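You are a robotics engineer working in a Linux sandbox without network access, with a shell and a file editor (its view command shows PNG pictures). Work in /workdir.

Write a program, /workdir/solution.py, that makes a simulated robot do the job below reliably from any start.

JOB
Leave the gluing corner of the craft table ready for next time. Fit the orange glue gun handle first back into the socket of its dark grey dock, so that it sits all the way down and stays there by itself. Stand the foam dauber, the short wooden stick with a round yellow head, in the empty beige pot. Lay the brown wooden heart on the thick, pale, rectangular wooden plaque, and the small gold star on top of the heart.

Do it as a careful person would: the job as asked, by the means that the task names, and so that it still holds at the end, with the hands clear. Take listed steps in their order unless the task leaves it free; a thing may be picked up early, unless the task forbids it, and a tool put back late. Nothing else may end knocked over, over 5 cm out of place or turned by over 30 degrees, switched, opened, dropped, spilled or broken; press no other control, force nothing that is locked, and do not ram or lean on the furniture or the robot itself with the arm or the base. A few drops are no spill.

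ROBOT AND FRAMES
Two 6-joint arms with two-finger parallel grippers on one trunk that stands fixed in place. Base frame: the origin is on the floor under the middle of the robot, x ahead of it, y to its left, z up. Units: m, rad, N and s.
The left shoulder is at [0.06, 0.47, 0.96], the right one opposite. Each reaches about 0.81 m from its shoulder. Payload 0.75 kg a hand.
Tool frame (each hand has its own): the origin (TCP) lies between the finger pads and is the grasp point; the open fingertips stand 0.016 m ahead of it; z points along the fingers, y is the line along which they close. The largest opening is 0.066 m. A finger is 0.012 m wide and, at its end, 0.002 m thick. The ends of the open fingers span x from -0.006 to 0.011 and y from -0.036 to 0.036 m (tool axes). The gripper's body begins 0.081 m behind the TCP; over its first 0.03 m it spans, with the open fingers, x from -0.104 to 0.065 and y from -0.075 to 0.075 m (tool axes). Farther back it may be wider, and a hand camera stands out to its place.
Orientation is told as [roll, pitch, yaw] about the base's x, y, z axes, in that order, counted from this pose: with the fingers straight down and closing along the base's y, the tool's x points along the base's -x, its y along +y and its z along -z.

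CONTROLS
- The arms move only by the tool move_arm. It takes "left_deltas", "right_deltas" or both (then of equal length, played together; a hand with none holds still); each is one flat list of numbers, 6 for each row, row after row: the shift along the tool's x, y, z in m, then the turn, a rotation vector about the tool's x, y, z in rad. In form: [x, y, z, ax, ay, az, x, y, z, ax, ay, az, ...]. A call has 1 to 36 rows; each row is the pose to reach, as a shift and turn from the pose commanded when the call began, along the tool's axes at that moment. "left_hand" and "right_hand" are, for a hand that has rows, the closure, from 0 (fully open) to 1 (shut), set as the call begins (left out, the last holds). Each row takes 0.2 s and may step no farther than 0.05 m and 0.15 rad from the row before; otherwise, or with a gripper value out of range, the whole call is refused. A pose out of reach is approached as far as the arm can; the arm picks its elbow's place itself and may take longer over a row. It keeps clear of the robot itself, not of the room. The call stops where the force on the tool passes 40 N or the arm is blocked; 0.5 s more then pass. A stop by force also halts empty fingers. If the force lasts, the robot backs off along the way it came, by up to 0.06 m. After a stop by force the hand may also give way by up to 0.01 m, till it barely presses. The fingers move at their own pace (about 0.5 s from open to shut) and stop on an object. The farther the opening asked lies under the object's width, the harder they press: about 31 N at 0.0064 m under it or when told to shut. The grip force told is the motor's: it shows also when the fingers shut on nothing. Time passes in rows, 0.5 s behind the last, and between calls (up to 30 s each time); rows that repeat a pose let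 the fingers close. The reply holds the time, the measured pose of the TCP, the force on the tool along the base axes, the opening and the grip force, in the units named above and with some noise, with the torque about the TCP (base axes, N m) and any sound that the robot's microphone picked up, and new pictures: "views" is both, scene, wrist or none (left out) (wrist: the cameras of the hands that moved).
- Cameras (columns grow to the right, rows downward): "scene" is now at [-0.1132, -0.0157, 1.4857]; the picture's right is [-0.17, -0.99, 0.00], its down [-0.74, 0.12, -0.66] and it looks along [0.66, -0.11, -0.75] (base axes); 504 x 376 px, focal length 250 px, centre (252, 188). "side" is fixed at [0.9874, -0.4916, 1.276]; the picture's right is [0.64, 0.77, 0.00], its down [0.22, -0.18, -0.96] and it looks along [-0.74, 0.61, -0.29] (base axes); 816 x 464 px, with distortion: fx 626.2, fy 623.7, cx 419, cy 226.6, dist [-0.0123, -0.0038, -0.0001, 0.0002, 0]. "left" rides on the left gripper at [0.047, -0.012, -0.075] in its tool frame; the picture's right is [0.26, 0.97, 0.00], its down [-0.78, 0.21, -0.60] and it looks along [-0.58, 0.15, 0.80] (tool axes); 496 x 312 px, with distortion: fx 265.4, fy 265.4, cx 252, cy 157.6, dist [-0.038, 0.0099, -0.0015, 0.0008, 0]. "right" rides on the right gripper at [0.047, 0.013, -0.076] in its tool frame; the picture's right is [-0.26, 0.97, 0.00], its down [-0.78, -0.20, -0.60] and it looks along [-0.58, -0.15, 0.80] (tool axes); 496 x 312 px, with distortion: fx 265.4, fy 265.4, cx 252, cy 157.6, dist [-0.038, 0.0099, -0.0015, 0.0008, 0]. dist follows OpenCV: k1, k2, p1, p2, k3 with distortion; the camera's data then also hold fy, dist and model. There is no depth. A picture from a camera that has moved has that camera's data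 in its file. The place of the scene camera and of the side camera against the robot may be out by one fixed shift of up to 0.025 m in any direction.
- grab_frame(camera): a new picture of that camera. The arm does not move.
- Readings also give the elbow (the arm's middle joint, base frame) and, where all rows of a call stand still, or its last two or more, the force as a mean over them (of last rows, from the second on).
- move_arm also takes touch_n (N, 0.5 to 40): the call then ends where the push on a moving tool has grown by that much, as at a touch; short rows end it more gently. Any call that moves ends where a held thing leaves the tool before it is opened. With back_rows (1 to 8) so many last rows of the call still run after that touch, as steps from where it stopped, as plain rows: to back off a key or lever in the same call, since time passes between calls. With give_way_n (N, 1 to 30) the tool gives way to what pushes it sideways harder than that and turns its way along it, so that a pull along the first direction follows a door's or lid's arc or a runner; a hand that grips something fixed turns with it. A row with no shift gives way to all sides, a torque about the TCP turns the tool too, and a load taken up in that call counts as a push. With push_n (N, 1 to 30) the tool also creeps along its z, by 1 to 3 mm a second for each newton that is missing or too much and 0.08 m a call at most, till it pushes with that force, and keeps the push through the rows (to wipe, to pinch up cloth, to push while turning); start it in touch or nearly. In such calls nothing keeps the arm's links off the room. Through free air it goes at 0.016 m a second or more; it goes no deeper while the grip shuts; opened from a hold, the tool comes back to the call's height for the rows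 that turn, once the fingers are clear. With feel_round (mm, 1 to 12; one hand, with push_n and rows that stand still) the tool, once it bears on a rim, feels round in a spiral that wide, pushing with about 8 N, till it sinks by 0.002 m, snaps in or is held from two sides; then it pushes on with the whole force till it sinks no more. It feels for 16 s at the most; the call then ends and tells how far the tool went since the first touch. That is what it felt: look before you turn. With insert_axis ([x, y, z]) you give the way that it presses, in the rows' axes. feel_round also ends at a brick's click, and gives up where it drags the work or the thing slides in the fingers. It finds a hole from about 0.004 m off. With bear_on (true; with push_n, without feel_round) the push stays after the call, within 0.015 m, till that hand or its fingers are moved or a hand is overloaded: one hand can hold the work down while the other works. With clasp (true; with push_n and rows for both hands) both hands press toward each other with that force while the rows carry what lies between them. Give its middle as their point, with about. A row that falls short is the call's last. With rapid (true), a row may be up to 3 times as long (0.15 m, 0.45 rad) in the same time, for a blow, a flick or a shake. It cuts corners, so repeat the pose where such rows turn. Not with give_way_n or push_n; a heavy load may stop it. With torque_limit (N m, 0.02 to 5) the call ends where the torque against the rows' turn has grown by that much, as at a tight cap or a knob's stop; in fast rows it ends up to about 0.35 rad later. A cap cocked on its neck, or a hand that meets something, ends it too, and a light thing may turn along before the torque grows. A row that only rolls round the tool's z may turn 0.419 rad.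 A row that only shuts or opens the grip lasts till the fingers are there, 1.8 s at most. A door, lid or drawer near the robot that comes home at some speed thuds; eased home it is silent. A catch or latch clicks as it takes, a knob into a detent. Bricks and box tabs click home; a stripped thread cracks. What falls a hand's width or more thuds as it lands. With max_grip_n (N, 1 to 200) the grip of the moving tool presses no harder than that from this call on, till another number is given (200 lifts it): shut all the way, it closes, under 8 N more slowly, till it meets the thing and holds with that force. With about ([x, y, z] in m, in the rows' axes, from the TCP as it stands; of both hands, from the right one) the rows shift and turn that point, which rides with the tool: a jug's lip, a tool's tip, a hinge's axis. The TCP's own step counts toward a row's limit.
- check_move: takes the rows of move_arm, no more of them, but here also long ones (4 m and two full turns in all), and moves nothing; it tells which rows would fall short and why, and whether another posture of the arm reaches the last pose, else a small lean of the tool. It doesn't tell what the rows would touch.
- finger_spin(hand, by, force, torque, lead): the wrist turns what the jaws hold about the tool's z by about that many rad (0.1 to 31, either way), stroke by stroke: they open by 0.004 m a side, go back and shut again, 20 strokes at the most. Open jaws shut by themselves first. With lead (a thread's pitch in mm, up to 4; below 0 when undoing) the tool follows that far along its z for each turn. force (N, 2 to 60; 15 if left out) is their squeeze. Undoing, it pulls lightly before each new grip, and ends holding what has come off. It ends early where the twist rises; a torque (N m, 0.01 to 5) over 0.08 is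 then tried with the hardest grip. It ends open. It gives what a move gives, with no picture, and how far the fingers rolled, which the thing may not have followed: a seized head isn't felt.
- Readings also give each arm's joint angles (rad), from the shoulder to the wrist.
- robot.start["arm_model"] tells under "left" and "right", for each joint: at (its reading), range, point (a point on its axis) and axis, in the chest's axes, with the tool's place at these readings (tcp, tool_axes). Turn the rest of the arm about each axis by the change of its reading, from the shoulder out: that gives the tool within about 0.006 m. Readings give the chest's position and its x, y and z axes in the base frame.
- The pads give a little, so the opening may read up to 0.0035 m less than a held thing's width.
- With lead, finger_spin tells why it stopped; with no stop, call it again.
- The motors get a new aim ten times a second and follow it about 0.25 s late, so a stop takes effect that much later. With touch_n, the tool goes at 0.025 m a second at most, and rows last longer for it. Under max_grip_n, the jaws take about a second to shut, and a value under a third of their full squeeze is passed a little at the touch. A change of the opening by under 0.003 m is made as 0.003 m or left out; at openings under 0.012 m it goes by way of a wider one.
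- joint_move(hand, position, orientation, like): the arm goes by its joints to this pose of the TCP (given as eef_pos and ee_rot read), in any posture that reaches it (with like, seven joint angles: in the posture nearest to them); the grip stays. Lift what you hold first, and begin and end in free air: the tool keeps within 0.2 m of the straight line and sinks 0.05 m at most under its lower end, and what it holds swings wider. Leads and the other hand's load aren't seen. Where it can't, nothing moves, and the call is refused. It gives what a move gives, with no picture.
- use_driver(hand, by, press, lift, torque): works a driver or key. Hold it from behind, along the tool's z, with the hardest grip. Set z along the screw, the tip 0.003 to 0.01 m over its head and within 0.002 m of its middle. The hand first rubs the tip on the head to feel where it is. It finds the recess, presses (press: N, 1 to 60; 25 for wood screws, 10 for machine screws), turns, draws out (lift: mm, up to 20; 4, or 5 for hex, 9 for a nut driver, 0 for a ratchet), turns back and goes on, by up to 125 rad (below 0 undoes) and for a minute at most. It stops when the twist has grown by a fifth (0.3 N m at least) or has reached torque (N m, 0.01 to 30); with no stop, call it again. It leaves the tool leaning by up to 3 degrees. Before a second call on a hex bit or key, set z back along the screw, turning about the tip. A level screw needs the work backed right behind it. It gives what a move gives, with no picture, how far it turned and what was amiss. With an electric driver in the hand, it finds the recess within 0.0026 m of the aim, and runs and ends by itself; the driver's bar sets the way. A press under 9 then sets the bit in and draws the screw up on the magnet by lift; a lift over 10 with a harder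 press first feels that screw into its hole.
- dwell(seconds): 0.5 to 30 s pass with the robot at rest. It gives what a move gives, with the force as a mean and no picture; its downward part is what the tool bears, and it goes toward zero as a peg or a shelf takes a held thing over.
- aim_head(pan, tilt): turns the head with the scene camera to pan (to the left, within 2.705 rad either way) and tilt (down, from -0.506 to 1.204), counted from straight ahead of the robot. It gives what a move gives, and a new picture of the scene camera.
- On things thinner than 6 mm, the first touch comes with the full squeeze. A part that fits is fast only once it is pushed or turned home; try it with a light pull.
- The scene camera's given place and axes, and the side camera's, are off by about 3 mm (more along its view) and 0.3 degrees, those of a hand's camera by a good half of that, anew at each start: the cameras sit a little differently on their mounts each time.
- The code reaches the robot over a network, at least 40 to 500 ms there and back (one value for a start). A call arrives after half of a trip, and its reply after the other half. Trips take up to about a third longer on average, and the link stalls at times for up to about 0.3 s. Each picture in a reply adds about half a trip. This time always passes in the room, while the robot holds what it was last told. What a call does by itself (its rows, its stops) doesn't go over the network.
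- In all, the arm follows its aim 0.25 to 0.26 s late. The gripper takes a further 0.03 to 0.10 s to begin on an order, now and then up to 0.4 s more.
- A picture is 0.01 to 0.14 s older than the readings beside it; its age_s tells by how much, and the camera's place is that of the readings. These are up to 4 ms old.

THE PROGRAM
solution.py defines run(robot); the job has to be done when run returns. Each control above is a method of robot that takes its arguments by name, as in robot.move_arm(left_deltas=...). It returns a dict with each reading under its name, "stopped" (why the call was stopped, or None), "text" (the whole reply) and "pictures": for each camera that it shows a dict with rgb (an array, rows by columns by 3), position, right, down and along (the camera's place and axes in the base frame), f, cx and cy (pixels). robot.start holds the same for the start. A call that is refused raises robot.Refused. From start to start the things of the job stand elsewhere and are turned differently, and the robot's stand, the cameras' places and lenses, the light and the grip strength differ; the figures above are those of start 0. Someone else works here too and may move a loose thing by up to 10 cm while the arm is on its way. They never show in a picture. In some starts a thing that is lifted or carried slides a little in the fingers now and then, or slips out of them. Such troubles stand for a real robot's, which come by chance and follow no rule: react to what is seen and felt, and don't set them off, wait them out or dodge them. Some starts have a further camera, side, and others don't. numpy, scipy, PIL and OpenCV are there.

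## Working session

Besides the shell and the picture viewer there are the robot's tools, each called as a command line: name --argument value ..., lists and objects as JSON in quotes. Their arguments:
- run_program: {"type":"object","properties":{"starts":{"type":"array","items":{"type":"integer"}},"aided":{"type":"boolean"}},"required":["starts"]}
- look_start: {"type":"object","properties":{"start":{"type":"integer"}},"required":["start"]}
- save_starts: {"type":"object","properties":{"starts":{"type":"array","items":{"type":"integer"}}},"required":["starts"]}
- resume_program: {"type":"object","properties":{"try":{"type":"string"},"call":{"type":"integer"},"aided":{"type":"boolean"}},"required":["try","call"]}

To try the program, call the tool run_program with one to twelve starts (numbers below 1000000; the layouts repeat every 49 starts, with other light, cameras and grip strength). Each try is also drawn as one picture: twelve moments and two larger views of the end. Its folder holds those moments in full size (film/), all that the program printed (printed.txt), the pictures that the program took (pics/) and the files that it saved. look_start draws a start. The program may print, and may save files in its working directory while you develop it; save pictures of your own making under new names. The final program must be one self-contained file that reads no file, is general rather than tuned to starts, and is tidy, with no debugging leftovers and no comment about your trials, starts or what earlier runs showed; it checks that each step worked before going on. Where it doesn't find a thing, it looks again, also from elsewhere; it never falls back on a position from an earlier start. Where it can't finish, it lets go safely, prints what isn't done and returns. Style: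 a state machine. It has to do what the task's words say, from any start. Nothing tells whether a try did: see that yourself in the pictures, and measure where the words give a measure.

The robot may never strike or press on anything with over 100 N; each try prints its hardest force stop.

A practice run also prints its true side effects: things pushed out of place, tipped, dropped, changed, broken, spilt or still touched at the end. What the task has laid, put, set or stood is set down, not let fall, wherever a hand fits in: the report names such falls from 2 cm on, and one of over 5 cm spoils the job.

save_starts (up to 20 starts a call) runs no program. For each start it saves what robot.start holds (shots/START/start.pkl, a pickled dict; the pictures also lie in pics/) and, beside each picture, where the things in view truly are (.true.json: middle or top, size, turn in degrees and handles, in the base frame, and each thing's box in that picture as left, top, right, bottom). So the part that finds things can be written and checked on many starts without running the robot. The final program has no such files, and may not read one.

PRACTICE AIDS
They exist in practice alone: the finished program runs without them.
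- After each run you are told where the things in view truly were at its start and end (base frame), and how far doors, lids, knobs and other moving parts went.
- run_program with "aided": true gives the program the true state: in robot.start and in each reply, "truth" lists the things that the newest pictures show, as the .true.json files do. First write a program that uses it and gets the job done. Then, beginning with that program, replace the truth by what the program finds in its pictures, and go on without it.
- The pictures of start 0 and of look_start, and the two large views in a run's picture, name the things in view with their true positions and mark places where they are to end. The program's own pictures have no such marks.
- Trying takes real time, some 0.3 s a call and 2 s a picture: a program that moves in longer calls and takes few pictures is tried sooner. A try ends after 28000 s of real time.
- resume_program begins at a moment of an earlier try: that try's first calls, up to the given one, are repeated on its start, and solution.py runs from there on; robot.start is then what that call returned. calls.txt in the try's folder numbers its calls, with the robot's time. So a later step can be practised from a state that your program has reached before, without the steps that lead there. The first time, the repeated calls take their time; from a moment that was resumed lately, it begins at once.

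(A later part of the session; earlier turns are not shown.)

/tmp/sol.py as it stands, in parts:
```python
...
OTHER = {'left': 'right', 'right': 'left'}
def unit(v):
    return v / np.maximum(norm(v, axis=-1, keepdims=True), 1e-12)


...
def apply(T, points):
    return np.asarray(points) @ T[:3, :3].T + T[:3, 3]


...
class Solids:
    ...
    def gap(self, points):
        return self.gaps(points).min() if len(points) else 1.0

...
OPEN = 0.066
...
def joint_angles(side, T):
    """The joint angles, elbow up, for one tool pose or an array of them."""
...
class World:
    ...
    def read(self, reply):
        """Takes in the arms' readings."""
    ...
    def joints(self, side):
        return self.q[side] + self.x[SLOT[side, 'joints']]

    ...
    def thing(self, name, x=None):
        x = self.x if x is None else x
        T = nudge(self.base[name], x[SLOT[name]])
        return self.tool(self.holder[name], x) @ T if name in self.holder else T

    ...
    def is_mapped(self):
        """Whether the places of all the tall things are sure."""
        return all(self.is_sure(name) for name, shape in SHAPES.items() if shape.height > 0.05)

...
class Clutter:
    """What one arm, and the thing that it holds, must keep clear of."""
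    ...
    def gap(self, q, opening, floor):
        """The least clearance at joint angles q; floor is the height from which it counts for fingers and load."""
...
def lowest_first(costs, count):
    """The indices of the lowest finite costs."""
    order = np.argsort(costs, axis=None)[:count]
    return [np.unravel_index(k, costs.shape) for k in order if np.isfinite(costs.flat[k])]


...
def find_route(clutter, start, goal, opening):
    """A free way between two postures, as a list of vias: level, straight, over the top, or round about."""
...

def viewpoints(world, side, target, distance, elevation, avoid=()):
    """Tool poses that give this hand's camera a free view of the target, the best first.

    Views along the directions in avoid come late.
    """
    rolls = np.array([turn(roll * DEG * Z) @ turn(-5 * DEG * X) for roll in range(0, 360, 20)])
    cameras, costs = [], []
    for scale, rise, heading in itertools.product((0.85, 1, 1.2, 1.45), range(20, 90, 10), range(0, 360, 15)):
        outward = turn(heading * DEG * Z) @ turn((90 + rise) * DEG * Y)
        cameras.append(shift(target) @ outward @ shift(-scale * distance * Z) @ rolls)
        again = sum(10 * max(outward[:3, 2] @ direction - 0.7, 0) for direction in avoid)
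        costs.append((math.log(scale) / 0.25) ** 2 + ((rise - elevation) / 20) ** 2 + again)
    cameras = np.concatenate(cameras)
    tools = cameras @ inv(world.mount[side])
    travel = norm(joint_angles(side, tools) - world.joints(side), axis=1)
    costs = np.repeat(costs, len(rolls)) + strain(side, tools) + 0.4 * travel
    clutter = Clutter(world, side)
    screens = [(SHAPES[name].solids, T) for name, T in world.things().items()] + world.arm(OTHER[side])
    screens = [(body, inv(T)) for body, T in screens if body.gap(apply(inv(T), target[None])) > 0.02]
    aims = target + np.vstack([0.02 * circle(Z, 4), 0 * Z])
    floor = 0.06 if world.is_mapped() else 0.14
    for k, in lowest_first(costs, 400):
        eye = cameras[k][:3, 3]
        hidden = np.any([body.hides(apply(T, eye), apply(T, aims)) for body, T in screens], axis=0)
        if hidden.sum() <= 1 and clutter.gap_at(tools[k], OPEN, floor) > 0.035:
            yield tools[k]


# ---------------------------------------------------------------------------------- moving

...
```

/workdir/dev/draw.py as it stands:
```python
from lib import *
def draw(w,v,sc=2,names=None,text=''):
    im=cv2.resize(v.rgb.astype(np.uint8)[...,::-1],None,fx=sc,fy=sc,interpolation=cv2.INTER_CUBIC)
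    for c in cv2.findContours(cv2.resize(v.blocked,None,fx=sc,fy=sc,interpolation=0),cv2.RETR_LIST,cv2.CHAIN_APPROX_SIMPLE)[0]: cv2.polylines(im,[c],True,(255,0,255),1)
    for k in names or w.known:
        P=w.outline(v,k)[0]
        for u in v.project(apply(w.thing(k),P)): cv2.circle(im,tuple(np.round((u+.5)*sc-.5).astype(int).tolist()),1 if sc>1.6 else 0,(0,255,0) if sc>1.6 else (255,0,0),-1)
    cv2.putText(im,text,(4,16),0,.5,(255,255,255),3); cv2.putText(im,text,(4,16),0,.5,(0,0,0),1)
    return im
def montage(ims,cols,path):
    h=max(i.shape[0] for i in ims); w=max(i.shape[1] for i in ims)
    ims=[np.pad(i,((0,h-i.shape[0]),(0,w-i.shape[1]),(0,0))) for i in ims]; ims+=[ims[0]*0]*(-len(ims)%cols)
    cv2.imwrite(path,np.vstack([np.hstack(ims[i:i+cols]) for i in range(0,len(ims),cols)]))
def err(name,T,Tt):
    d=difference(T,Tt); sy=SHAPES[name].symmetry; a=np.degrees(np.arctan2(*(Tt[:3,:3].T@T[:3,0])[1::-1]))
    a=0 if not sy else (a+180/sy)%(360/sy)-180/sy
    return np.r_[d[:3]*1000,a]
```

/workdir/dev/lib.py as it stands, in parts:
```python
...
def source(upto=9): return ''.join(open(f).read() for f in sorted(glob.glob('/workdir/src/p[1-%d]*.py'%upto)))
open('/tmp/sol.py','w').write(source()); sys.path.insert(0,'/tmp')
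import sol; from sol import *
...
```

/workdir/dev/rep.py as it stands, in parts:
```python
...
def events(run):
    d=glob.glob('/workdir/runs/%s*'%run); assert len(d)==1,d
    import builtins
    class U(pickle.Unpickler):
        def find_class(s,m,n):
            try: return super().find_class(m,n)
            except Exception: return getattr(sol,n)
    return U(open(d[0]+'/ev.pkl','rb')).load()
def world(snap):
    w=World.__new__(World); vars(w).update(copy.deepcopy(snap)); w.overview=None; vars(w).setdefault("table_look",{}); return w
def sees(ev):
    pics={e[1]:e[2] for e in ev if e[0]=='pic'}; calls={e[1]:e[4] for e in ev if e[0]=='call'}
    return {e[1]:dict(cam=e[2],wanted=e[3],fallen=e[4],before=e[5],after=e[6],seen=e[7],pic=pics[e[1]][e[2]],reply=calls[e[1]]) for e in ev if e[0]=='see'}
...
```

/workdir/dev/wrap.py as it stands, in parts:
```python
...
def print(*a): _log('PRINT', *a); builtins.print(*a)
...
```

run_program --starts '[29,31,32,33,34,36,37,38,39]' --aided true

```text
start 29: the program ran to its end; ended at 504 s after 188 calls; force stops 0; side effects: none; picture: runs/023_start29/film.png
truly, at the start (base frame, m): glue gun middle [0.57, -0.003, 0.928], turned -180.0 degrees; glue dock top [0.62, 0.15, 0.876], turned -90.0 degrees; foam dauber middle [0.394, 0.132, 0.91], turned -134.0 degrees; stir stick pot middle [0.416, 0.23, 0.9], turned -83.0 degrees; wooden heart middle [0.494, -0.001, 0.865], turned 3.0 degrees; pine plaque middle [0.349, -0.068, 0.867], turned 84.0 degrees; star charm middle [0.469, -0.112, 0.862], turned 62.0 degrees; gold foil seal middle [0.36, 0.32, 0.874], turned -180.0 degrees; gold foil seal middle [0.42, 0.32, 0.874], turned -180.0 degrees; foil seal rack middle [0.42, 0.32, 0.867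], turned -180.0 degrees; gold foil seal middle [0.48, 0.32, 0.874], turned -180.0 degrees; glue gun dock power switch middle [0.56, 0.191, 0.879], slid to 0.0 (shut 0.0, open 0.012); glue gun trigger middle [0.57, 0.023, 0.938], turned to -0.0 degrees (shut 0.0, open 15.0); glue gun dock middle [0.58, 0.15, 0.881], turned -90.0 degrees; seal embosser lever middle [0.39, 0.565, 0.993], turned to -0.0 degrees (shut 0.0, open 55.0); greeting card middle [0.637, 0.285, 0.874], turned -180.0 degrees
truly, at the end (base frame, m): glue gun middle [0.616, 0.149, 0.944], turned -90.0 degrees; glue dock top [0.62, 0.15, 0.876], turned -90.0 degrees; foam dauber middle [0.417, 0.23, 0.914], turned -128.0 degrees; stir stick pot middle [0.416, 0.23, 0.9], turned -83.0 degrees; wooden heart middle [0.355, -0.069, 0.879], turned 34.0 degrees; pine plaque middle [0.349, -0.068, 0.867], turned 84.0 degrees; star charm middle [0.353, -0.064, 0.886], turned 65.0 degrees; seal embosser lever middle [0.39, 0.565, 0.993], turned to -0.0 degrees (shut 0.0, open 55.0); seal embosser middle [0.39, 0.52, 0.888], turned 0.0 degrees; gold foil seal middle [0.36, 0.32, 0.874], turned -180.0 degrees; gold foil seal middle [0.42, 0.32, 0.874], turned -180.0 degrees; foil seal rack middle [0.42, 0.32, 0.867], turned -180.0 degrees; gold foil seal middle [0.48, 0.32, 0.874], turned -180.0 degrees
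truly, parts that move: glue gun dock power switch slides from 0 (shut) to 12 (open) mm: 0 at the start, 0 to 0 on the way, 0 at the end; glue gun trigger turns from 0 (shut) to 15 (open) degrees: -0 at the start, -0 to -0 on the way, -0 at the end; seal embosser lever turns from 0 (shut) to 55 (open) degrees: -0 at the start, -0 to -0 on the way, -0 at the end; roller embosser crank turns from 0 (shut) to 360 (open) degrees: 0 at the start, 0 to 0 on the way, 0 at the end
LOWER: the pictures do not show how the gun is held
The gluing corner is ready.
calls 188 real 779s

start 31: the program ran to its end; ended at 496 s after 214 calls; force stops 0; side effects: none; picture: runs/023_start31/film.png
truly, at the start (base frame, m): glue gun middle [0.57, -0.054, 0.928], turned 180.0 degrees; glue dock top [0.62, 0.1, 0.876], turned -90.0 degrees; foam dauber middle [0.393, 0.079, 0.91], turned 111.0 degrees; stir stick pot middle [0.372, 0.176, 0.9], turned 132.0 degrees; wooden heart middle [0.407, 0.001, 0.865], turned 166.0 degrees; pine plaque middle [0.4, -0.131, 0.867], turned -37.0 degrees; star charm middle [0.503, -0.134, 0.862], turned 40.0 degrees; gold foil seal middle [0.36, 0.27, 0.874], turned 180.0 degrees; gold foil seal middle [0.42, 0.27, 0.874], turned 180.0 degrees; foil seal rack middle [0.42, 0.27, 0.867], turned 180.0 degrees; gold foil seal middle [0.48, 0.27, 0.874], turned 180.0 degrees; glue gun trigger middle [0.57, -0.028, 0.938], turned to -0.0 degrees (shut 0.0, open 15.0); glue gun dock power switch middle [0.56, 0.141, 0.879], slid to 0.0 (shut 0.0, open 0.012); glue gun dock middle [0.58, 0.1, 0.881], turned -90.0 degrees; seal embosser lever middle [0.39, 0.515, 0.993], turned to -0.0 degrees (shut 0.0, open 55.0)
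truly, at the end (base frame, m): glue gun middle [0.614, 0.101, 0.944], turned -89.0 degrees; glue dock top [0.62, 0.1, 0.876], turned -90.0 degrees; foam dauber middle [0.372, 0.175, 0.914], turned 113.0 degrees; stir stick pot middle [0.372, 0.176, 0.9], turned 132.0 degrees; wooden heart middle [0.399, -0.122, 0.879], turned 132.0 degrees; pine plaque middle [0.4, -0.129, 0.867], turned -37.0 degrees; star charm middle [0.398, -0.126, 0.886], turned 74.0 degrees; seal embosser lever middle [0.39, 0.515, 0.993], turned to -0.0 degrees (shut 0.0, open 55.0); seal embosser middle [0.39, 0.47, 0.888], turned 0.0 degrees; gold foil seal middle [0.36, 0.27, 0.874], turned 180.0 degrees; gold foil seal middle [0.42, 0.27, 0.874], turned 180.0 degrees; foil seal rack middle [0.42, 0.27, 0.867], turned 180.0 degrees; gold foil seal middle [0.48, 0.27, 0.874], turned 180.0 degrees
truly, parts that move: glue gun trigger turns from 0 (shut) to 15 (open) degrees: -0 at the start, -0 to -0 on the way, -0 at the end; glue gun dock power switch slides from 0 (shut) to 12 (open) mm: 0 at the start, 0 to 0 on the way, 0 at the end; seal embosser lever turns from 0 (shut) to 55 (open) degrees: -0 at the start, -0 to -0 on the way, -0 at the end; roller embosser crank turns from 0 (shut) to 360 (open) degrees: 0 at the start, 0 to 0 on the way, 0 at the end
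CARRY: the right arm was stopped: stopped in row 4 (right hand): the held thing left the tool; the commanded pose is now the measured one
CARRY: the right arm was stopped: stopped in row 6 (right hand): the held thing left the tool; the commanded pose is now the measured one
The gluing corner is ready.
calls 214 real 759s

start 32: the program ran to its end; ended at 506 s after 181 calls; force stops 0; side effects: none; picture: runs/023_start32/film.png
truly, at the start (base frame, m): glue gun middle [0.57, -0.053, 0.928], turned -180.0 degrees; glue dock top [0.62, 0.1, 0.876], turned -90.0 degrees; foam dauber middle [0.324, 0.15, 0.91], turned -87.0 degrees; stir stick pot middle [0.418, 0.137, 0.9], turned 22.0 degrees; wooden heart middle [0.413, -0.02, 0.865], turned -166.0 degrees; pine plaque middle [0.377, -0.158, 0.867], turned -165.0 degrees; star charm middle [0.499, -0.063, 0.862], turned 166.0 degrees; gold foil seal middle [0.36, 0.27, 0.874], turned -180.0 degrees; gold foil seal middle [0.42, 0.27, 0.874], turned -180.0 degrees; foil seal rack middle [0.42, 0.27, 0.867], turned -180.0 degrees; gold foil seal middle [0.48, 0.27, 0.874], turned -180.0 degrees; glue gun trigger middle [0.57, -0.027, 0.938], turned to -0.0 degrees (shut 0.0, open 15.0); glue gun dock power switch middle [0.56, 0.141, 0.879], slid to 0.0 (shut 0.0, open 0.012); glue gun dock middle [0.58, 0.1, 0.881], turned -90.0 degrees; seal embosser lever middle [0.39, 0.515, 0.993], turned to -0.0 degrees (shut 0.0, open 55.0)
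truly, at the end (base frame, m): glue gun middle [0.616, 0.101, 0.944], turned -91.0 degrees; glue dock top [0.62, 0.1, 0.876], turned -90.0 degrees; foam dauber middle [0.418, 0.136, 0.914], turned -77.0 degrees; stir stick pot middle [0.418, 0.137, 0.9], turned 22.0 degrees; wooden heart middle [0.375, -0.155, 0.879], turned -154.0 degrees; pine plaque middle [0.377, -0.157, 0.867], turned -165.0 degrees; star charm middle [0.373, -0.159, 0.886], turned 169.0 degrees; seal embosser lever middle [0.39, 0.515, 0.993], turned to -0.0 degrees (shut 0.0, open 55.0); seal embosser middle [0.39, 0.47, 0.888], turned 0.0 degrees; gold foil seal middle [0.36, 0.27, 0.874], turned -180.0 degrees; gold foil seal middle [0.42, 0.27, 0.874], turned -180.0 degrees; foil seal rack middle [0.42, 0.27, 0.867], turned -180.0 degrees; gold foil seal middle [0.48, 0.27, 0.874], turned -180.0 degrees
truly, parts that move: glue gun trigger turns from 0 (shut) to 15 (open) degrees: -0 at the start, -0 to -0 on the way, -0 at the end; glue gun dock power switch slides from 0 (shut) to 12 (open) mm: 0 at the start, 0 to 0 on the way, 0 at the end; seal embosser lever turns from 0 (shut) to 55 (open) degrees: -0 at the start, -0 to -0 on the way, -0 at the end; roller embosser crank turns from 0 (shut) to 360 (open) degrees: 0 at the start, 0 to 0 on the way, 0 at the end
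The gluing corner is ready.
calls 181 real 783s

start 33: the program ran to its end; ended at 753 s after 259 calls; force stops 0; side effects: none; picture: runs/023_start33/film.png
truly, at the start (base frame, m): glue gun middle [0.57, -0.003, 0.928], turned -180.0 degrees; glue dock top [0.62, 0.15, 0.876], turned -90.0 degrees; foam dauber middle [0.331, 0.121, 0.91], turned 93.0 degrees; stir stick pot middle [0.364, 0.216, 0.9], turned 35.0 degrees; wooden heart middle [0.38, 0.055, 0.865], turned -180.0 degrees; pine plaque middle [0.351, -0.049, 0.867], turned 171.0 degrees; star charm middle [0.482, 0.004, 0.862], turned -99.0 degrees; gold foil seal middle [0.36, 0.32, 0.874], turned -180.0 degrees; gold foil seal middle [0.42, 0.32, 0.874], turned -180.0 degrees; foil seal rack middle [0.42, 0.32, 0.867], turned -180.0 degrees; gold foil seal middle [0.48, 0.32, 0.874], turned -180.0 degrees; glue gun dock power switch middle [0.56, 0.191, 0.879], slid to 0.0 (shut 0.0, open 0.012); glue gun trigger middle [0.57, 0.023, 0.938], turned to -0.0 degrees (shut 0.0, open 15.0); glue gun dock middle [0.58, 0.15, 0.881], turned -90.0 degrees; seal embosser lever middle [0.39, 0.565, 0.993], turned to -0.0 degrees (shut 0.0, open 55.0); greeting card middle [0.637, 0.285, 0.874], turned -180.0 degrees
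truly, at the end (base frame, m): glue gun middle [0.613, 0.15, 0.944], turned -90.0 degrees; glue dock top [0.62, 0.15, 0.876], turned -90.0 degrees; foam dauber middle [0.363, 0.216, 0.914], turned 105.0 degrees; stir stick pot middle [0.364, 0.216, 0.9], turned 35.0 degrees; wooden heart middle [0.355, -0.062, 0.879], turned 146.0 degrees; pine plaque middle [0.353, -0.064, 0.867], turned 157.0 degrees; star charm middle [0.353, -0.065, 0.886], turned -156.0 degrees; seal embosser lever middle [0.39, 0.565, 0.993], turned to -0.0 degrees (shut 0.0, open 55.0); seal embosser middle [0.39, 0.52, 0.888], turned 0.0 degrees; gold foil seal middle [0.36, 0.32, 0.874], turned -180.0 degrees; gold foil seal middle [0.42, 0.32, 0.874], turned -180.0 degrees; foil seal rack middle [0.42, 0.32, 0.867], turned -180.0 degrees; gold foil seal middle [0.48, 0.32, 0.874], turned -180.0 degrees
truly, parts that move: glue gun dock power switch slides from 0 (shut) to 12 (open) mm: 0 at the start, 0 to 0 on the way, 0 at the end; glue gun trigger turns from 0 (shut) to 15 (open) degrees: -0 at the start, -0 to -0 on the way, -0 at the end; seal embosser lever turns from 0 (shut) to 55 (open) degrees: -0 at the start, -0 to -0 on the way, -0 at the end; roller embosser crank turns from 0 (shut) to 360 (open) degrees: 0 at the start, 0 to 0 on the way, 0 at the end
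GRIP: the left arm was stopped: stopped in row 9 (left hand): the held thing left the tool; the commanded pose is now the measured one
CARRY: the left arm was stopped: stopped in row 8 (left hand): the held thing left the tool; the commanded pose is now the measured one
The gluing corner is ready.
calls 259 real 1171s

start 34: the program ran to its end; ended at 430 s after 191 calls; force stops 0; side effects: none; picture: runs/023_start34/film.png
truly, at the start (base frame, m): glue gun middle [0.57, -0.054, 0.928], turned 180.0 degrees; glue dock top [0.62, 0.1, 0.876], turned -90.0 degrees; foam dauber middle [0.401, 0.101, 0.91], turned -159.0 degrees; stir stick pot middle [0.347, 0.189, 0.9], turned -42.0 degrees; wooden heart middle [0.362, -0.013, 0.865], turned 161.0 degrees; pine plaque middle [0.398, -0.148, 0.867], turned -127.0 degrees; star charm middle [0.517, -0.093, 0.862], turned 140.0 degrees; gold foil seal middle [0.36, 0.27, 0.874], turned 180.0 degrees; gold foil seal middle [0.42, 0.27, 0.874], turned 180.0 degrees; foil seal rack middle [0.42, 0.27, 0.867], turned 180.0 degrees; glue gun trigger middle [0.57, -0.028, 0.938], turned to -0.0 degrees (shut 0.0, open 15.0); gold foil seal middle [0.48, 0.27, 0.874], turned 180.0 degrees; glue gun dock power switch middle [0.56, 0.141, 0.879], slid to 0.0 (shut 0.0, open 0.012); glue gun dock middle [0.58, 0.1, 0.881], turned -90.0 degrees; seal embosser lever middle [0.39, 0.515, 0.993], turned to -0.0 degrees (shut 0.0, open 55.0)
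truly, at the end (base frame, m): glue gun middle [0.616, 0.1, 0.944], turned -89.0 degrees; glue dock top [0.62, 0.1, 0.876], turned -90.0 degrees; foam dauber middle [0.348, 0.189, 0.914], turned -157.0 degrees; stir stick pot middle [0.347, 0.189, 0.9], turned -42.0 degrees; wooden heart middle [0.4, -0.148, 0.879], turned 143.0 degrees; pine plaque middle [0.398, -0.148, 0.867], turned -127.0 degrees; star charm middle [0.397, -0.149, 0.886], turned 147.0 degrees; seal embosser lever middle [0.39, 0.515, 0.993], turned to -0.0 degrees (shut 0.0, open 55.0); seal embosser middle [0.39, 0.47, 0.888], turned 0.0 degrees; gold foil seal middle [0.36, 0.27, 0.874], turned 180.0 degrees; gold foil seal middle [0.42, 0.27, 0.874], turned 180.0 degrees; foil seal rack middle [0.42, 0.27, 0.867], turned 180.0 degrees; gold foil seal middle [0.48, 0.27, 0.874], turned 180.0 degrees
truly, parts that move: glue gun trigger turns from 0 (shut) to 15 (open) degrees: -0 at the start, -0 to -0 on the way, -0 at the end; glue gun dock power switch slides from 0 (shut) to 12 (open) mm: 0 at the start, 0 to 0 on the way, 0 at the end; seal embosser lever turns from 0 (shut) to 55 (open) degrees: -0 at the start, -0 to -0 on the way, -0 at the end; roller embosser crank turns from 0 (shut) to 360 (open) degrees: 0 at the start, 0 to 0 on the way, 0 at the end
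LOWER: the gun has caught on the rim
The gluing corner is ready.
calls 191 real 687s

start 36: the program ran to its end; ended at 393 s after 173 calls; force stops 0; side effects: none; picture: runs/023_start36/film.png
truly, at the start (base frame, m): glue gun middle [0.507, -0.229, 0.928], turned 135.0 degrees; glue dock top [0.651, -0.156, 0.876], turned -135.0 degrees; foam dauber middle [0.5, 0.114, 0.91], turned -17.0 degrees; stir stick pot middle [0.547, 0.039, 0.9], turned 81.0 degrees; wooden heart middle [0.398, -0.006, 0.865], turned 166.0 degrees; pine plaque middle [0.296, -0.159, 0.867], turned 171.0 degrees; star charm middle [0.366, -0.26, 0.862], turned -159.0 degrees; glue gun trigger middle [0.525, -0.21, 0.938], turned to -0.0 degrees (shut 0.0, open 15.0); gold foil seal middle [0.587, 0.148, 0.874], turned 135.0 degrees; glue gun dock middle [0.622, -0.127, 0.881], turned -135.0 degrees; glue gun dock power switch middle [0.637, -0.084, 0.879], slid to 0.0 (shut 0.0, open 0.012); gold foil seal middle [0.629, 0.106, 0.874], turned 135.0 degrees; foil seal rack middle [0.629, 0.106, 0.867], turned 135.0 degrees
truly, at the end (base frame, m): glue gun middle [0.648, -0.151, 0.944], turned -133.0 degrees; glue dock top [0.651, -0.156, 0.876], turned -135.0 degrees; foam dauber middle [0.547, 0.039, 0.914], turned -55.0 degrees; stir stick pot middle [0.547, 0.039, 0.9], turned 81.0 degrees; wooden heart middle [0.297, -0.158, 0.879], turned 151.0 degrees; pine plaque middle [0.296, -0.159, 0.867], turned 171.0 degrees; star charm middle [0.295, -0.162, 0.886], turned -144.0 degrees
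truly, parts that move: glue gun trigger turns from 0 (shut) to 15 (open) degrees: -0 at the start, -0 to -0 on the way, -0 at the end; glue gun dock power switch slides from 0 (shut) to 12 (open) mm: 0 at the start, 0 to 0 on the way, 0 at the end; seal embosser lever turns from 0 (shut) to 55 (open) degrees: -0 at the start, -0 to -0 on the way, -0 at the end
The gluing corner is ready.
calls 173 real 625s

start 37: the program ran to its end; ended at 544 s after 198 calls; force stops 0; side effects: none; picture: runs/023_start37/film.png
truly, at the start (base frame, m): glue gun middle [0.57, -0.054, 0.928], turned 180.0 degrees; glue dock top [0.62, 0.1, 0.876], turned -90.0 degrees; foam dauber middle [0.403, 0.087, 0.91], turned -41.0 degrees; stir stick pot middle [0.385, 0.181, 0.9], turned -149.0 degrees; wooden heart middle [0.481, -0.101, 0.865], turned 93.0 degrees; pine plaque middle [0.343, -0.1, 0.867], turned -66.0 degrees; star charm middle [0.478, -0.182, 0.862], turned 158.0 degrees; gold foil seal middle [0.36, 0.27, 0.874], turned 180.0 degrees; gold foil seal middle [0.42, 0.27, 0.874], turned 180.0 degrees; foil seal rack middle [0.42, 0.27, 0.867], turned 180.0 degrees; glue gun trigger middle [0.57, -0.028, 0.938], turned to -0.0 degrees (shut 0.0, open 15.0); gold foil seal middle [0.48, 0.27, 0.874], turned 180.0 degrees; glue gun dock power switch middle [0.56, 0.141, 0.879], slid to 0.0 (shut 0.0, open 0.012); glue gun dock middle [0.58, 0.1, 0.881], turned -90.0 degrees
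truly, at the end (base frame, m): glue gun middle [0.616, 0.1, 0.944], turned -91.0 degrees; glue dock top [0.62, 0.1, 0.876], turned -90.0 degrees; foam dauber middle [0.456, 0.212, 0.914], turned -40.0 degrees; stir stick pot middle [0.456, 0.211, 0.9], turned -151.0 degrees; wooden heart middle [0.343, -0.097, 0.879], turned 103.0 degrees; pine plaque middle [0.343, -0.1, 0.867], turned -66.0 degrees; star charm middle [0.339, -0.097, 0.886], turned 167.0 degrees; seal embosser lever middle [0.39, 0.515, 0.993], turned to -0.0 degrees (shut 0.0, open 55.0); seal embosser middle [0.39, 0.47, 0.888], turned 0.0 degrees; gold foil seal middle [0.36, 0.27, 0.874], turned 180.0 degrees; gold foil seal middle [0.42, 0.27, 0.874], turned 180.0 degrees; foil seal rack middle [0.42, 0.27, 0.867], turned 180.0 degrees; gold foil seal middle [0.48, 0.27, 0.874], turned 180.0 degrees
truly, parts that move: glue gun trigger turns from 0 (shut) to 15 (open) degrees: -0 at the start, -0 to -0 on the way, -0 at the end; glue gun dock power switch slides from 0 (shut) to 12 (open) mm: 0 at the start, 0 to 0 on the way, 0 at the end; seal embosser lever turns from 0 (shut) to 55 (open) degrees: -0 at the start, -0 to -0 on the way, -0 at the end; roller embosser crank turns from 0 (shut) to 360 (open) degrees: 0 at the start, 0 to 0 on the way, 0 at the end
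LOWER: the gun has caught on the rim
The gluing corner is ready.
calls 198 real 869s

start 38: the program ran to its end; ended at 419 s after 176 calls; force stops 0; side effects: none; picture: runs/023_start38/film.png
truly, at the start (base frame, m): glue gun middle [0.62, -0.054, 0.928], turned 180.0 degrees; glue dock top [0.67, 0.1, 0.876], turned -90.0 degrees; foam dauber middle [0.369, 0.159, 0.91], turned 127.0 degrees; stir stick pot middle [0.462, 0.18, 0.9], turned 131.0 degrees; wooden heart middle [0.45, 0.008, 0.865], turned -76.0 degrees; pine plaque middle [0.468, -0.133, 0.867], turned -25.0 degrees; star charm middle [0.555, -0.16, 0.862], turned 161.0 degrees; gold foil seal middle [0.41, 0.27, 0.874], turned 180.0 degrees; gold foil seal middle [0.47, 0.27, 0.874], turned 180.0 degrees; foil seal rack middle [0.47, 0.27, 0.867], turned 180.0 degrees; gold foil seal middle [0.53, 0.27, 0.874], turned 180.0 degrees; seal embosser lever middle [0.44, 0.515, 0.993], turned to -0.0 degrees (shut 0.0, open 55.0); glue gun dock power switch middle [0.61, 0.141, 0.879], slid to 0.0 (shut 0.0, open 0.012); seal embosser middle [0.44, 0.47, 0.888], turned 0.0 degrees; glue gun trigger middle [0.62, -0.028, 0.938], turned to -0.0 degrees (shut 0.0, open 15.0); glue gun dock middle [0.63, 0.1, 0.881], turned -90.0 degrees
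truly, at the end (base frame, m): glue gun middle [0.665, 0.097, 0.944], turned -90.0 degrees; glue dock top [0.67, 0.1, 0.876], turned -90.0 degrees; foam dauber middle [0.46, 0.179, 0.914], turned 129.0 degrees; stir stick pot middle [0.462, 0.18, 0.9], turned 131.0 degrees; wooden heart middle [0.469, -0.139, 0.879], turned -95.0 degrees; pine plaque middle [0.468, -0.134, 0.867], turned -25.0 degrees; star charm middle [0.47, -0.138, 0.886], turned -179.0 degrees; seal embosser lever middle [0.44, 0.515, 0.993], turned to -0.0 degrees (shut 0.0, open 55.0); seal embosser middle [0.44, 0.47, 0.888], turned 0.0 degrees; gold foil seal middle [0.41, 0.27, 0.874], turned 180.0 degrees; gold foil seal middle [0.47, 0.27, 0.874], turned 180.0 degrees; foil seal rack middle [0.47, 0.27, 0.867], turned 180.0 degrees; gold foil seal middle [0.53, 0.27, 0.874], turned 180.0 degrees
truly, parts that move: seal embosser lever turns from 0 (shut) to 55 (open) degrees: -0 at the start, -0 to -0 on the way, -0 at the end; glue gun dock power switch slides from 0 (shut) to 12 (open) mm: 0 at the start, 0 to 0 on the way, 0 at the end; glue gun trigger turns from 0 (shut) to 15 (open) degrees: -0 at the start, -0 to -0 on the way, -0 at the end; roller embosser crank turns from 0 (shut) to 360 (open) degrees: 0 at the start, 0 to 0 on the way, 0 at the end
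The gluing corner is ready.
calls 176 real 653s

start 39: the program ran to its end; ended at 463 s after 199 calls; force stops 0; side effects: none; picture: runs/023_start39/film.png
truly, at the start (base frame, m): glue gun middle [0.57, -0.054, 0.928], turned 180.0 degrees; glue dock top [0.62, 0.1, 0.876], turned -90.0 degrees; foam dauber middle [0.408, 0.179, 0.91], turned 64.0 degrees; stir stick pot middle [0.338, 0.157, 0.9], turned -92.0 degrees; wooden heart middle [0.391, 0.049, 0.865], turned -158.0 degrees; pine plaque middle [0.376, -0.078, 0.867], turned -171.0 degrees; star charm middle [0.474, -0.077, 0.862], turned -90.0 degrees; gold foil seal middle [0.36, 0.27, 0.874], turned 180.0 degrees; gold foil seal middle [0.42, 0.27, 0.874], turned 180.0 degrees; foil seal rack middle [0.42, 0.27, 0.867], turned 180.0 degrees; gold foil seal middle [0.48, 0.27, 0.874], turned 180.0 degrees; glue gun dock power switch middle [0.56, 0.141, 0.879], slid to 0.0 (shut 0.0, open 0.012); glue gun trigger middle [0.57, -0.028, 0.938], turned to -0.0 degrees (shut 0.0, open 15.0); glue gun dock middle [0.58, 0.1, 0.881], turned -90.0 degrees; seal embosser lever middle [0.39, 0.515, 0.993], turned to -0.0 degrees (shut 0.0, open 55.0); seal embosser middle [0.39, 0.47, 0.888], turned 0.0 degrees
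truly, at the end (base frame, m): glue gun middle [0.615, 0.098, 0.944], turned -91.0 degrees; glue dock top [0.62, 0.1, 0.876], turned -90.0 degrees; foam dauber middle [0.338, 0.157, 0.914], turned 69.0 degrees; stir stick pot middle [0.338, 0.157, 0.9], turned -92.0 degrees; wooden heart middle [0.376, -0.073, 0.879], turned -129.0 degrees; pine plaque middle [0.375, -0.073, 0.867], turned -169.0 degrees; star charm middle [0.38, -0.074, 0.886], turned -70.0 degrees; seal embosser lever middle [0.39, 0.515, 0.993], turned to -0.0 degrees (shut 0.0, open 55.0); seal embosser middle [0.39, 0.47, 0.888], turned 0.0 degrees; gold foil seal middle [0.36, 0.27, 0.874], turned 180.0 degrees; gold foil seal middle [0.42, 0.27, 0.874], turned 180.0 degrees; foil seal rack middle [0.42, 0.27, 0.867], turned 180.0 degrees; gold foil seal middle [0.48, 0.27, 0.874], turned 180.0 degrees
truly, parts that move: glue gun dock power switch slides from 0 (shut) to 12 (open) mm: 0 at the start, 0 to 0 on the way, 0 at the end; glue gun trigger turns from 0 (shut) to 15 (open) degrees: -0 at the start, -0 to -0 on the way, -0 at the end; seal embosser lever turns from 0 (shut) to 55 (open) degrees: -0 at the start, -0 to -0 on the way, -0 at the end; roller embosser crank turns from 0 (shut) to 360 (open) degrees: 0 at the start, 0 to 0 on the way, 0 at the end
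GRIP: the right arm was stopped: stopped in row 6 (right hand): the held thing left the tool; the commanded pose is now the measured one
LOWER: the right arm would be overstretched
CARRY: there is no free way for the right arm
CARRY: there is no free way for the right arm
CARRY: there is no free way for the right arm
CARRY: there is no free way for the right arm
CARRY: there is no free way for the right arm
CARRY: there is no free way for the right arm
CARRY: there is no free way for the right arm
CARRY: there is no free way for the right arm
CARRY: there is no free way for the right arm
CARRY: there is no free way for the right arm
CARRY: there is no free way for the right arm
put_back: there is no free way for the right arm
Not done: the star on the heart.
calls 199 real 776s
```

```bash
cd /workdir; tail -75 runs/023_start39/log.txt | grep -vE "^(RECOVER|END)" | sed -E 's/ \|(doc|gun|pot|dau|pla)[^|]*//g; s/  */ /g' | cut -c1-170 | uniq | head -48; grep -B32 -m1 "PRINT LOWER" runs/023_start39/log.txt | sed -E 's/ \|(doc|gun|pot|dau|pla)[^|]*//g; s/  */ /g' | cut -c1-170
```

```text
 173 HOLD 0.71 -> 0.71 d0.0,0.0 0.9s
PRINT CARRY: there is no free way for the right arm
 174 t400 r to [374.3 -76.8 946.5] err [-0.1 -0.2 -0. ] 0.3deg F [ 0 1 -8] w 27.6
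CARRY (636s) star
 175 SEE right 0.2s |hea 67 93 43 d0.1,0.0|STA 79 78 47 d2.0,1.0
 175 HOLD 0.61 -> 0.79 d11.9,20.3 1.0s
PRINT CARRY: there is no free way for the right arm
 176 t405 r to [373.6 -77.1 951.7] err [-0.6 -0.5 -0.1] 0.1deg F [ 0 0 -8] w 27.6
CARRY (648s) star
 177 SEE right 0.2s |hea 66 84 36 d0.0,0.0|STA 91 79 47 d1.2,4.3
 177 HOLD 0.61 -> 0.80 d1.6,3.4 1.0s
PRINT CARRY: there is no free way for the right arm
 178 t410 r to [373.7 -76.6 957. ] err [-0. 0.2 -0.1] 0.0deg F [ 1 1 -8] w 27.6
CARRY (661s) star
 179 SEE right 0.1s |hea 66 85 49 d0.0,0.0|STA 91 72 82 d1.5,1.5
 179 HOLD 0.68 -> 0.83 d0.4,4.0 1.0s
PRINT CARRY: there is no free way for the right arm
 180 t414 r to [373.2 -76.5 962.4] err [-0.5 0. 0.1] 0.1deg F [ 0 0 -8] w 27.6
CARRY (673s) star
 181 SEE right 0.1s |hea 69 89 47 d0.1,0.0|STA 88 78 78 d1.8,1.3
 181 HOLD 0.72 -> 0.72 d0.0,0.0 0.0s
PRINT CARRY: there is no free way for the right arm
 182 t418 r to [373.1 -76.3 966.8] err [-0.3 0.2 -1. ] 0.0deg F [ 0 1 -9] w 27.6
CARRY (682s) star
 183 SEE right 0.2s |hea 70 86 44 d0.0,0.0|STA 84 81 90 d1.1,1.7
 183 HOLD 0.79 -> 0.79 d0.0,0.0 0.0s
PRINT CARRY: there is no free way for the right arm
 184 t422 r to [373.7 -75.8 973.2] err [0.5 0.3 1. ] 0.1deg F [ 0 0 -8] w 27.6
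CARRY (693s) star
 185 SEE right 0.1s |hea 70 82 53 d0.0,0.0|STA 86 74 72 d1.2,1.9
 185 HOLD 0.66 -> 0.77 d17.9,12.2 1.0s
PRINT CARRY: there is no free way for the right arm
 186 t427 r to [373. -76.3 978.7] err [-0.7 -0.5 0.1] 0.2deg F [ 0 0 -8] w 27.6
CARRY (705s) star
 187 SEE right 0.1s |hea 74 81 43 d0.1,0.0|STA 85 68 43 d1.0,1.4
 187 HOLD 0.51 -> 0.73 d18.4,15.8 1.1s
PRINT CARRY: there is no free way for the right arm
 188 t432 r to [372.7 -76.3 983.6] err [-0.4 -0.2 -0.4] 0.0deg F [ 0 0 -9] w 27.6
CARRY (718s) star
 189 SEE right 0.1s |hea 77 83 74 d0.1,0.0|STA 84 67 66 d0.9,0.6
 189 HOLD 0.58 -> 0.82 d2.4,6.7 0.8s
PRINT CARRY: there is no free way for the right arm
 190 t436 r to [372.3 -76.5 990.6] err [-0.4 -0.3 1.5] 0.1deg F [ 0 0 -8] w 27.6
CARRY (731s) star
 191 SEE right 0.1s |hea 77 83 69 d0.1,0.0|STA 85 72 67 d2.9,2.0
 191 HOLD 0.63 -> 0.76 d20.8,4.5 0.8s
PRINT CARRY: there is no free way for the right arm
 192 t441 r to [372.6 -76.3 997.7] err [0.1 0.1 1.8] 0.1deg F [-1 -1 -9] w 27.6
 146 t336 r to [383.1 -70.4 891.1] err [-0.3 -0.8 -1. ] 0.4deg F [-4 -2 4] w 63.1
 147 t338 r to [384.2 -69. 890.4] err [0.8 0.6 3.3] 0.3deg F [0 0 7] w 63.1
RELEASE (521s) heart
 148 fingers right -> 66.0 force 0.0 ([0.377, -0.078, 0.879], -131.0, 0)
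 149 t342 r to [376.1 -47.4 890.6] err [-1.1 -0.2 -1.4] 0.1deg F [-12 -13 0] w 66.0
 150 t344 r to [378.7 -56.5 925.4] err [-0.3 -1.8 1.3] 0.3deg F [-1 1 -9] w 66.0
 151 t347 r to [ 384.5 -75.8 1017.3] err [ 0.3 -0.7 0.5] 0.3deg F [ 1 1 -9] w 66.0
 152 SEE left 0.1s |HEA 99 82 78 d2.8,3.2|sta 99 88 98 d0.3,0.0
 153 SEE right 0.1s |HEA 99 92 92 d1.2,0.5
PLAN (538s) heart
 leg star right tilt 10 at [-3.1 4.3 16.1] roll -0 q [0.81, 0.76, 1.02, -0.13, 1.24, -2.3]
REACH (539s) star
 154 t354 l to [ 301.5 471.6 1203.1] err [-3.1 1.6 7.3] 2.5deg F [ 2 -1 -5] w 66.0
 156 t364 r to [458.8 -74.6 993.6] err [-0.3 1. -1.9] 0.3deg F [-19 -22 -9] w 66.0
 157 SEE right 0.1s|hea 99 88 91 d0.2,0.5|STA 99 79 99 d0.9,0.2
 158 t368 r to [464. -73.2 942.7] err [1. 2. 1.9] 0.7deg F [2 3 6] w 54.0
 159 SEE right 0.1s|hea 99 91 90 d0.1,0.2|STA 99 79 99 d0.1,0.1
 160 t371 r to [466. -74.7 903. ] err [-0.2 0.3 -1. ] 0.2deg F [2 3 6] w 54.0
 161 SEE right 0.1s |hea 99 91 94 d0.0,0.1|STA 99 87 99 d0.1,0.0
 162 t374 r to [467. -76.4 882.6] err [-0.8 -1.5 -2.5] 0.6deg F [-5 -6 3] w 54.0
 163 t375 r to [468.8 -74.7 877.6] err [0.1 0.2 2.5] 0.4deg F [-11 -9 6] w 53.8
GRIP (575s) star
 164 fingers right -> 27.6 force 32.9 ([0.475, -0.074, 0.862], -90.0, 0)
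 165 t380 r to [471. -74.8 916. ] err [ 0.3 -0.9 -1.5] 0.6deg F [ 0 1 -8] w 27.6
CARRY (585s) star
 166 SEE right 0.1s |hea 67 92 99 d0.1,0.0|STA 73 94 30 d2.2,4.1
 166 HOLD 0.66 -> 0.66 d0.0,0.0 1.2s
 167 t385 r to [375.8 -75.8 928.1] err [0.6 0.2 4.2] 0.7deg F [13 18 -1] w 27.6
LOWER (595s) star
 168 SEE scene 0.2s|gun 99 82 78 d0.2,0.0 |HEA 45 97 99 d0.2,0.0|dau 99 85 85 d0.5,0.0|STA? 0 0 0 d0.1,0.0
 169 SEE right 0.1s |HEA 51 93 98 d0.0,0.1|STA 75 94 3 d1.7,1.1
 169 HOLD 0.54 -> 0.67 d10.6,48.0 2.0s
PRINT LOWER: the right arm would be overstretched
```

```bash
cd /workdir/dev; export PYTHONPATH=.:$PYTHONPATH; cat > /tmp/t1.py <<'E'
from rep import *
ev=events('023_start39'); S=sees(ev)
w=world(S[168]['before']); target=apply(w.thing('heart'),(0,.002,.012))
print(target,w.q,w.is_mapped())
vs=list(itertools.islice(viewpoints(w,'left',target,.23,35),12)); print(len(vs))
for T in vs:
    q=joint_angles('left',T); print(T[:3,3],q,Clutter(w,'left').gap(q,OPEN,.03),find_route(Clutter(w,'left'),w.joints('left'),q,OPEN) is not None)
E
python /tmp/t1.py; grep -c "SEE scene" ../runs/023*/log.txt; grep -A2 "^LOWER" ../runs/02[123]*/log.txt | grep "SEE scene" | cut -c1-50; S=1.3 python rep.py 023_start39 166 168 169 175
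```

```text
[ 0.378 -0.074  0.886] {'left': array([ 0.023, -0.308,  1.389, -0.018,  2.016, -0.032]), 'right': array([ 0.938,  0.505,  1.296, -0.113,  1.262, -2.612])} True
0
../runs/023_start29/log.txt:2
../runs/023_start31/log.txt:7
../runs/023_start32/log.txt:3
../runs/023_start33/log.txt:7
../runs/023_start34/log.txt:6
../runs/023_start36/log.txt:6
../runs/023_start37/log.txt:6
../runs/023_start38/log.txt:5
../runs/023_start39/log.txt:3
../runs/021_start11/log.txt-  136 SEE scene 0.2s |
../runs/021_start22/log.txt-  119 SEE scene 0.3s |
../runs/021_start26/log.txt-  200 SEE scene 0.7s |
../runs/021_start9/log.txt-  138 SEE scene 0.1s |d
../runs/023_start31/log.txt-  117 SEE scene 0.2s |
../runs/023_start33/log.txt-  180 SEE scene 0.1s |
../runs/023_start34/log.txt-  145 SEE scene 0.1s |
../runs/023_start36/log.txt-  158 SEE scene 0.1s |
../runs/023_start37/log.txt-  151 SEE scene 0.2s |
../runs/023_start38/log.txt-  131 SEE scene 0.1s |
../runs/023_start39/log.txt-  168 SEE scene 0.2s |
```

View /tmp/v.png

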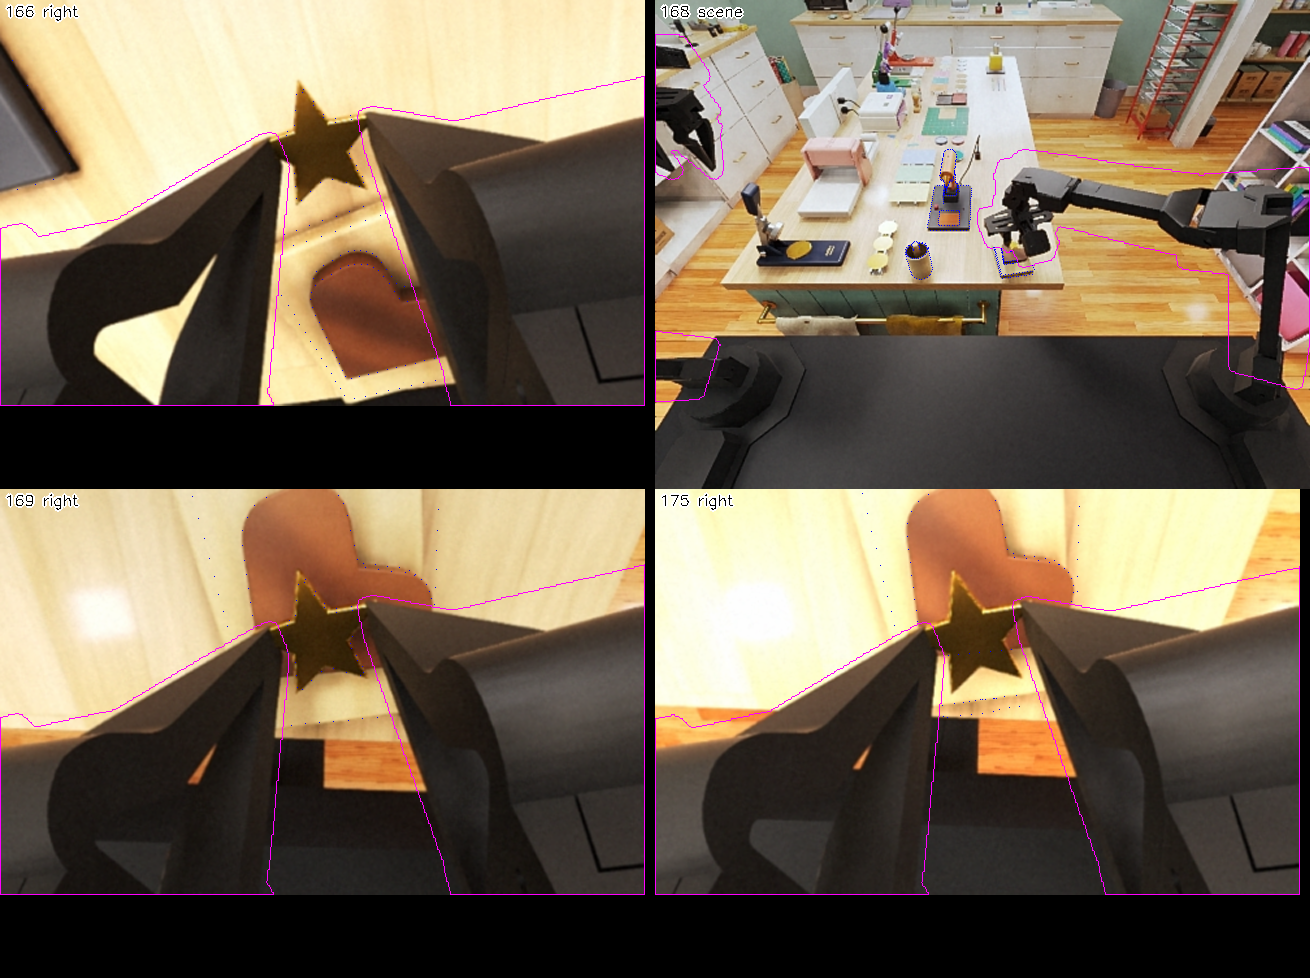

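```bash
cd /workdir/dev; export PYTHONPATH=.:$PYTHONPATH; cat > /tmp/t1.py <<'E'
from rep import *
import re,inspect
src=open('/tmp/sol.py').read(); src=src[src.index('def viewpoints'):src.index('# ---------------------------------------------------------------------------------- moving')]
src=src.replace('for k, in lowest_first(costs, 400):','for rank,(k,) in enumerate(lowest_first(costs, 6000)):').replace('yield tools[k]','yield rank,costs[k],np.isfinite(costs).sum(),unit(target-eye),norm(target-eye),tools[k]')
exec(src,vars(sol))
for run,n in (('39',168),('31',117),('33',180),('34',145),('36',158),('37',151),('38',131)):
    ev=events('023_start'+run); S=sees(ev); w=world(S[n]['before']); (name,side),=w.holder.items(); target=w.thing(name)[:3,3]-.02*Z
    t=time.time(); vs=list(itertools.islice(sol.viewpoints(w,OTHER[side],target,.23,35),1))
    print(run,name,side,target,[(v[0],round(v[1],1),v[2],v[3],round(v[4],2)) for v in vs],'%.1fs'%(time.time()-t))
E
python /tmp/t1.py;  cd ..; for s in 31 33 34 36 37 38 39; do grep -E "HOLD" runs/023_start$s/log.txt | grep -v ERR | awk '{split($6,a,","); if (a[2]>6) printf "%s:%s>%s %s  ",$1,$3,$5,$6} END {print ""}'; done
```

```text
39 star right [ 0.378 -0.074  0.891] [(228, np.float64(1.3), np.int64(2516), array([-0.   , -0.866, -0.5  ]), np.float64(0.28))] 0.4s
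31 heart right [ 0.402 -0.129  0.882] [(133, np.float64(1.3), np.int64(1683), array([ 0.433, -0.75 , -0.5  ]), np.float64(0.28))] 0.2s
33 heart left [ 0.352 -0.048  0.875] [(1926, np.float64(2.7), np.int64(4626), array([ 0.   ,  0.766, -0.643]), np.float64(0.33))] 2.0s
34 heart right [ 0.398 -0.148  0.878] [(760, np.float64(2.8), np.int64(1498), array([ 0.198, -0.74 , -0.643]), np.float64(0.33))] 1.0s
36 star right [ 0.297 -0.161  0.885] [(965, np.float64(2.9), np.int64(1867), array([ 0.198, -0.74 , -0.643]), np.float64(0.33))] 1.1s
37 heart right [ 0.343 -0.097  0.88 ] [(248, np.float64(1.3), np.int64(2456), array([ 0.433, -0.75 , -0.5  ]), np.float64(0.28))] 0.3s
38 heart right [ 0.471 -0.133  0.882] [(64, np.float64(1.3), np.int64(1205), array([ 0.433, -0.75 , -0.5  ]), np.float64(0.28))] 0.1s

238:0.31>0.56 d3.9,6.6  




169:0.54>0.67 d10.6,48.0  171:0.61>0.73 d17.9,23.2  175:0.61>0.79 d11.9,20.3  185:0.66>0.77 d17.9,12.2  187:0.51>0.73 d18.4,15.8  189:0.58>0.82 d2.4,6.7  
```

```bash
cd /workdir; grep -nE "^(GRIP|RELEASE|RECOVER|PUSH)|PRINT|leg|fingers" runs/023_start33/log.txt | cut -d: -f2- | cut -c1-130 | sed 's/  */ /g' | tail -32; python - <<'E'
import sys; sys.path.insert(0,'/workdir/dev')
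from rep import *
ev=events('023_start33'); last={}
for e in ev:
    if e[0]=='call':
        for t in e[4].get('truth',[]):
            if t['name'] in('pine plaque','wooden heart'):
                k=(tuple(t['centre']),t['yaw'],t.get('tilt'))
                if last.get(t['name'])!=k: print(e[1],t['name'][:4],k)
                last[t['name']]=k
E
```

```text
 78 fingers left -> 36.5 force 33.1 ([0.426, 0.068, 0.915], -169.0, 55)
RELEASE (508s) gun
 93 fingers left -> 65.5 force 0.1 ([0.458, 0.239, 0.928], -60.0, 0)
 leg gun left tilt 42 at [ 13.6 0.1 118.2] roll 12 q [-0.79, 0.15, 1.83, 0.81, 0.94, 1.32]
GRIP (568s) gun
 108 fingers left -> 36.5 force 32.8 ([0.458, 0.239, 0.928], -60.0, 0)
RELEASE (651s) gun
 126 fingers left -> 66.1 force 0.2 ([0.613, 0.15, 0.944], -90.0, 0)
 leg dauber left tilt 0 at [ 3. 0. 94.] roll 0 q [-0.9, 0.33, 1.48, -0.0, 1.33, -1.02]
GRIP (722s) dauber
 143 fingers left -> 14.5 force 33.0 ([0.33, 0.122, 0.91], 93.0, 1)
RELEASE (796s) dauber
 160 fingers left -> 34.5 force 0.2 ([0.363, 0.216, 0.914], 105.0, 0)
 leg heart left tilt 15 at [11.4 -1.2 19.1] roll -0 q [-0.93, 0.47, 1.55, 0.01, 0.87, -0.02]
GRIP (845s) heart
 176 fingers left -> 64.7 force 18.4 ([0.376, 0.059, 0.865], -177.0, 0)
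RELEASE (892s) heart
 190 fingers left -> 66.1 force 0.1 ([0.352, -0.048, 0.879], 161.0, 0)
 leg star left tilt 25 at [ 0. 1.3 18. ] roll -0 q [-0.84, 0.77, 1.05, 0.02, 0.88, -0.05]
GRIP (928s) star
 203 fingers left -> 27.5 force 32.7 ([0.484, 0.005, 0.862], -100.0, 0)
PRINT CARRY: the left arm was stopped: stopped in row 8 (left hand): the held thing left the tool; the commanded pose is now the m
RECOVER (947s) star
 207 fingers left -> 43.8 force 0.1 ([0.416, -0.031, 0.871], 171.0, 40)
PUSH (979s) star
 218 fingers left -> 0.0 force 25.2 ([0.416, -0.031, 0.871], 171.0, 40)
 leg star right tilt 10 at [-3.1 4.3 16.1] roll 0 q [0.9, 0.75, 1.04, -0.15, 1.25, -2.19]
GRIP (1058s) star
 236 fingers right -> 27.5 force 32.4 ([0.436, -0.045, 0.862], -164.0, 1)
RELEASE (1138s) star
 251 fingers right -> 43.5 force 0.1 ([0.353, -0.065, 0.886], -156.0, 0)
PRINT The gluing corner is ready.
1 wood ((0.38, 0.055, 0.865), -180.0, 0)
1 pine ((0.351, -0.049, 0.867), 171.0, 0)
54 wood ((0.375, 0.059, 0.865), -178.0, 0)
175 wood ((0.376, 0.059, 0.865), -177.0, 0)
177 wood ((0.375, 0.059, 0.902), -177.0, 0)
178 wood ((0.375, 0.059, 0.903), -177.0, 0)
179 wood ((0.351, -0.048, 0.901), 160.0, 1)
181 wood ((0.35, -0.048, 0.901), 160.0, 1)
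182 wood ((0.352, -0.047, 0.896), 161.0, 1)
183 wood ((0.352, -0.047, 0.895), 161.0, 1)
185 wood ((0.35, -0.049, 0.888), 161.0, 1)
186 wood ((0.35, -0.049, 0.887), 161.0, 1)
188 wood ((0.35, -0.048, 0.879), 161.0, 0)
189 wood ((0.352, -0.048, 0.879), 161.0, 0)
191 wood ((0.352, -0.047, 0.879), 161.0, 0)
222 wood ((0.354, -0.063, 0.879), 147.0, 0)
222 pine ((0.353, -0.064, 0.867), 157.0, 0)
250 wood ((0.354, -0.062, 0.879), 147.0, 0)
251 wood ((0.355, -0.062, 0.879), 146.0, 0)
```

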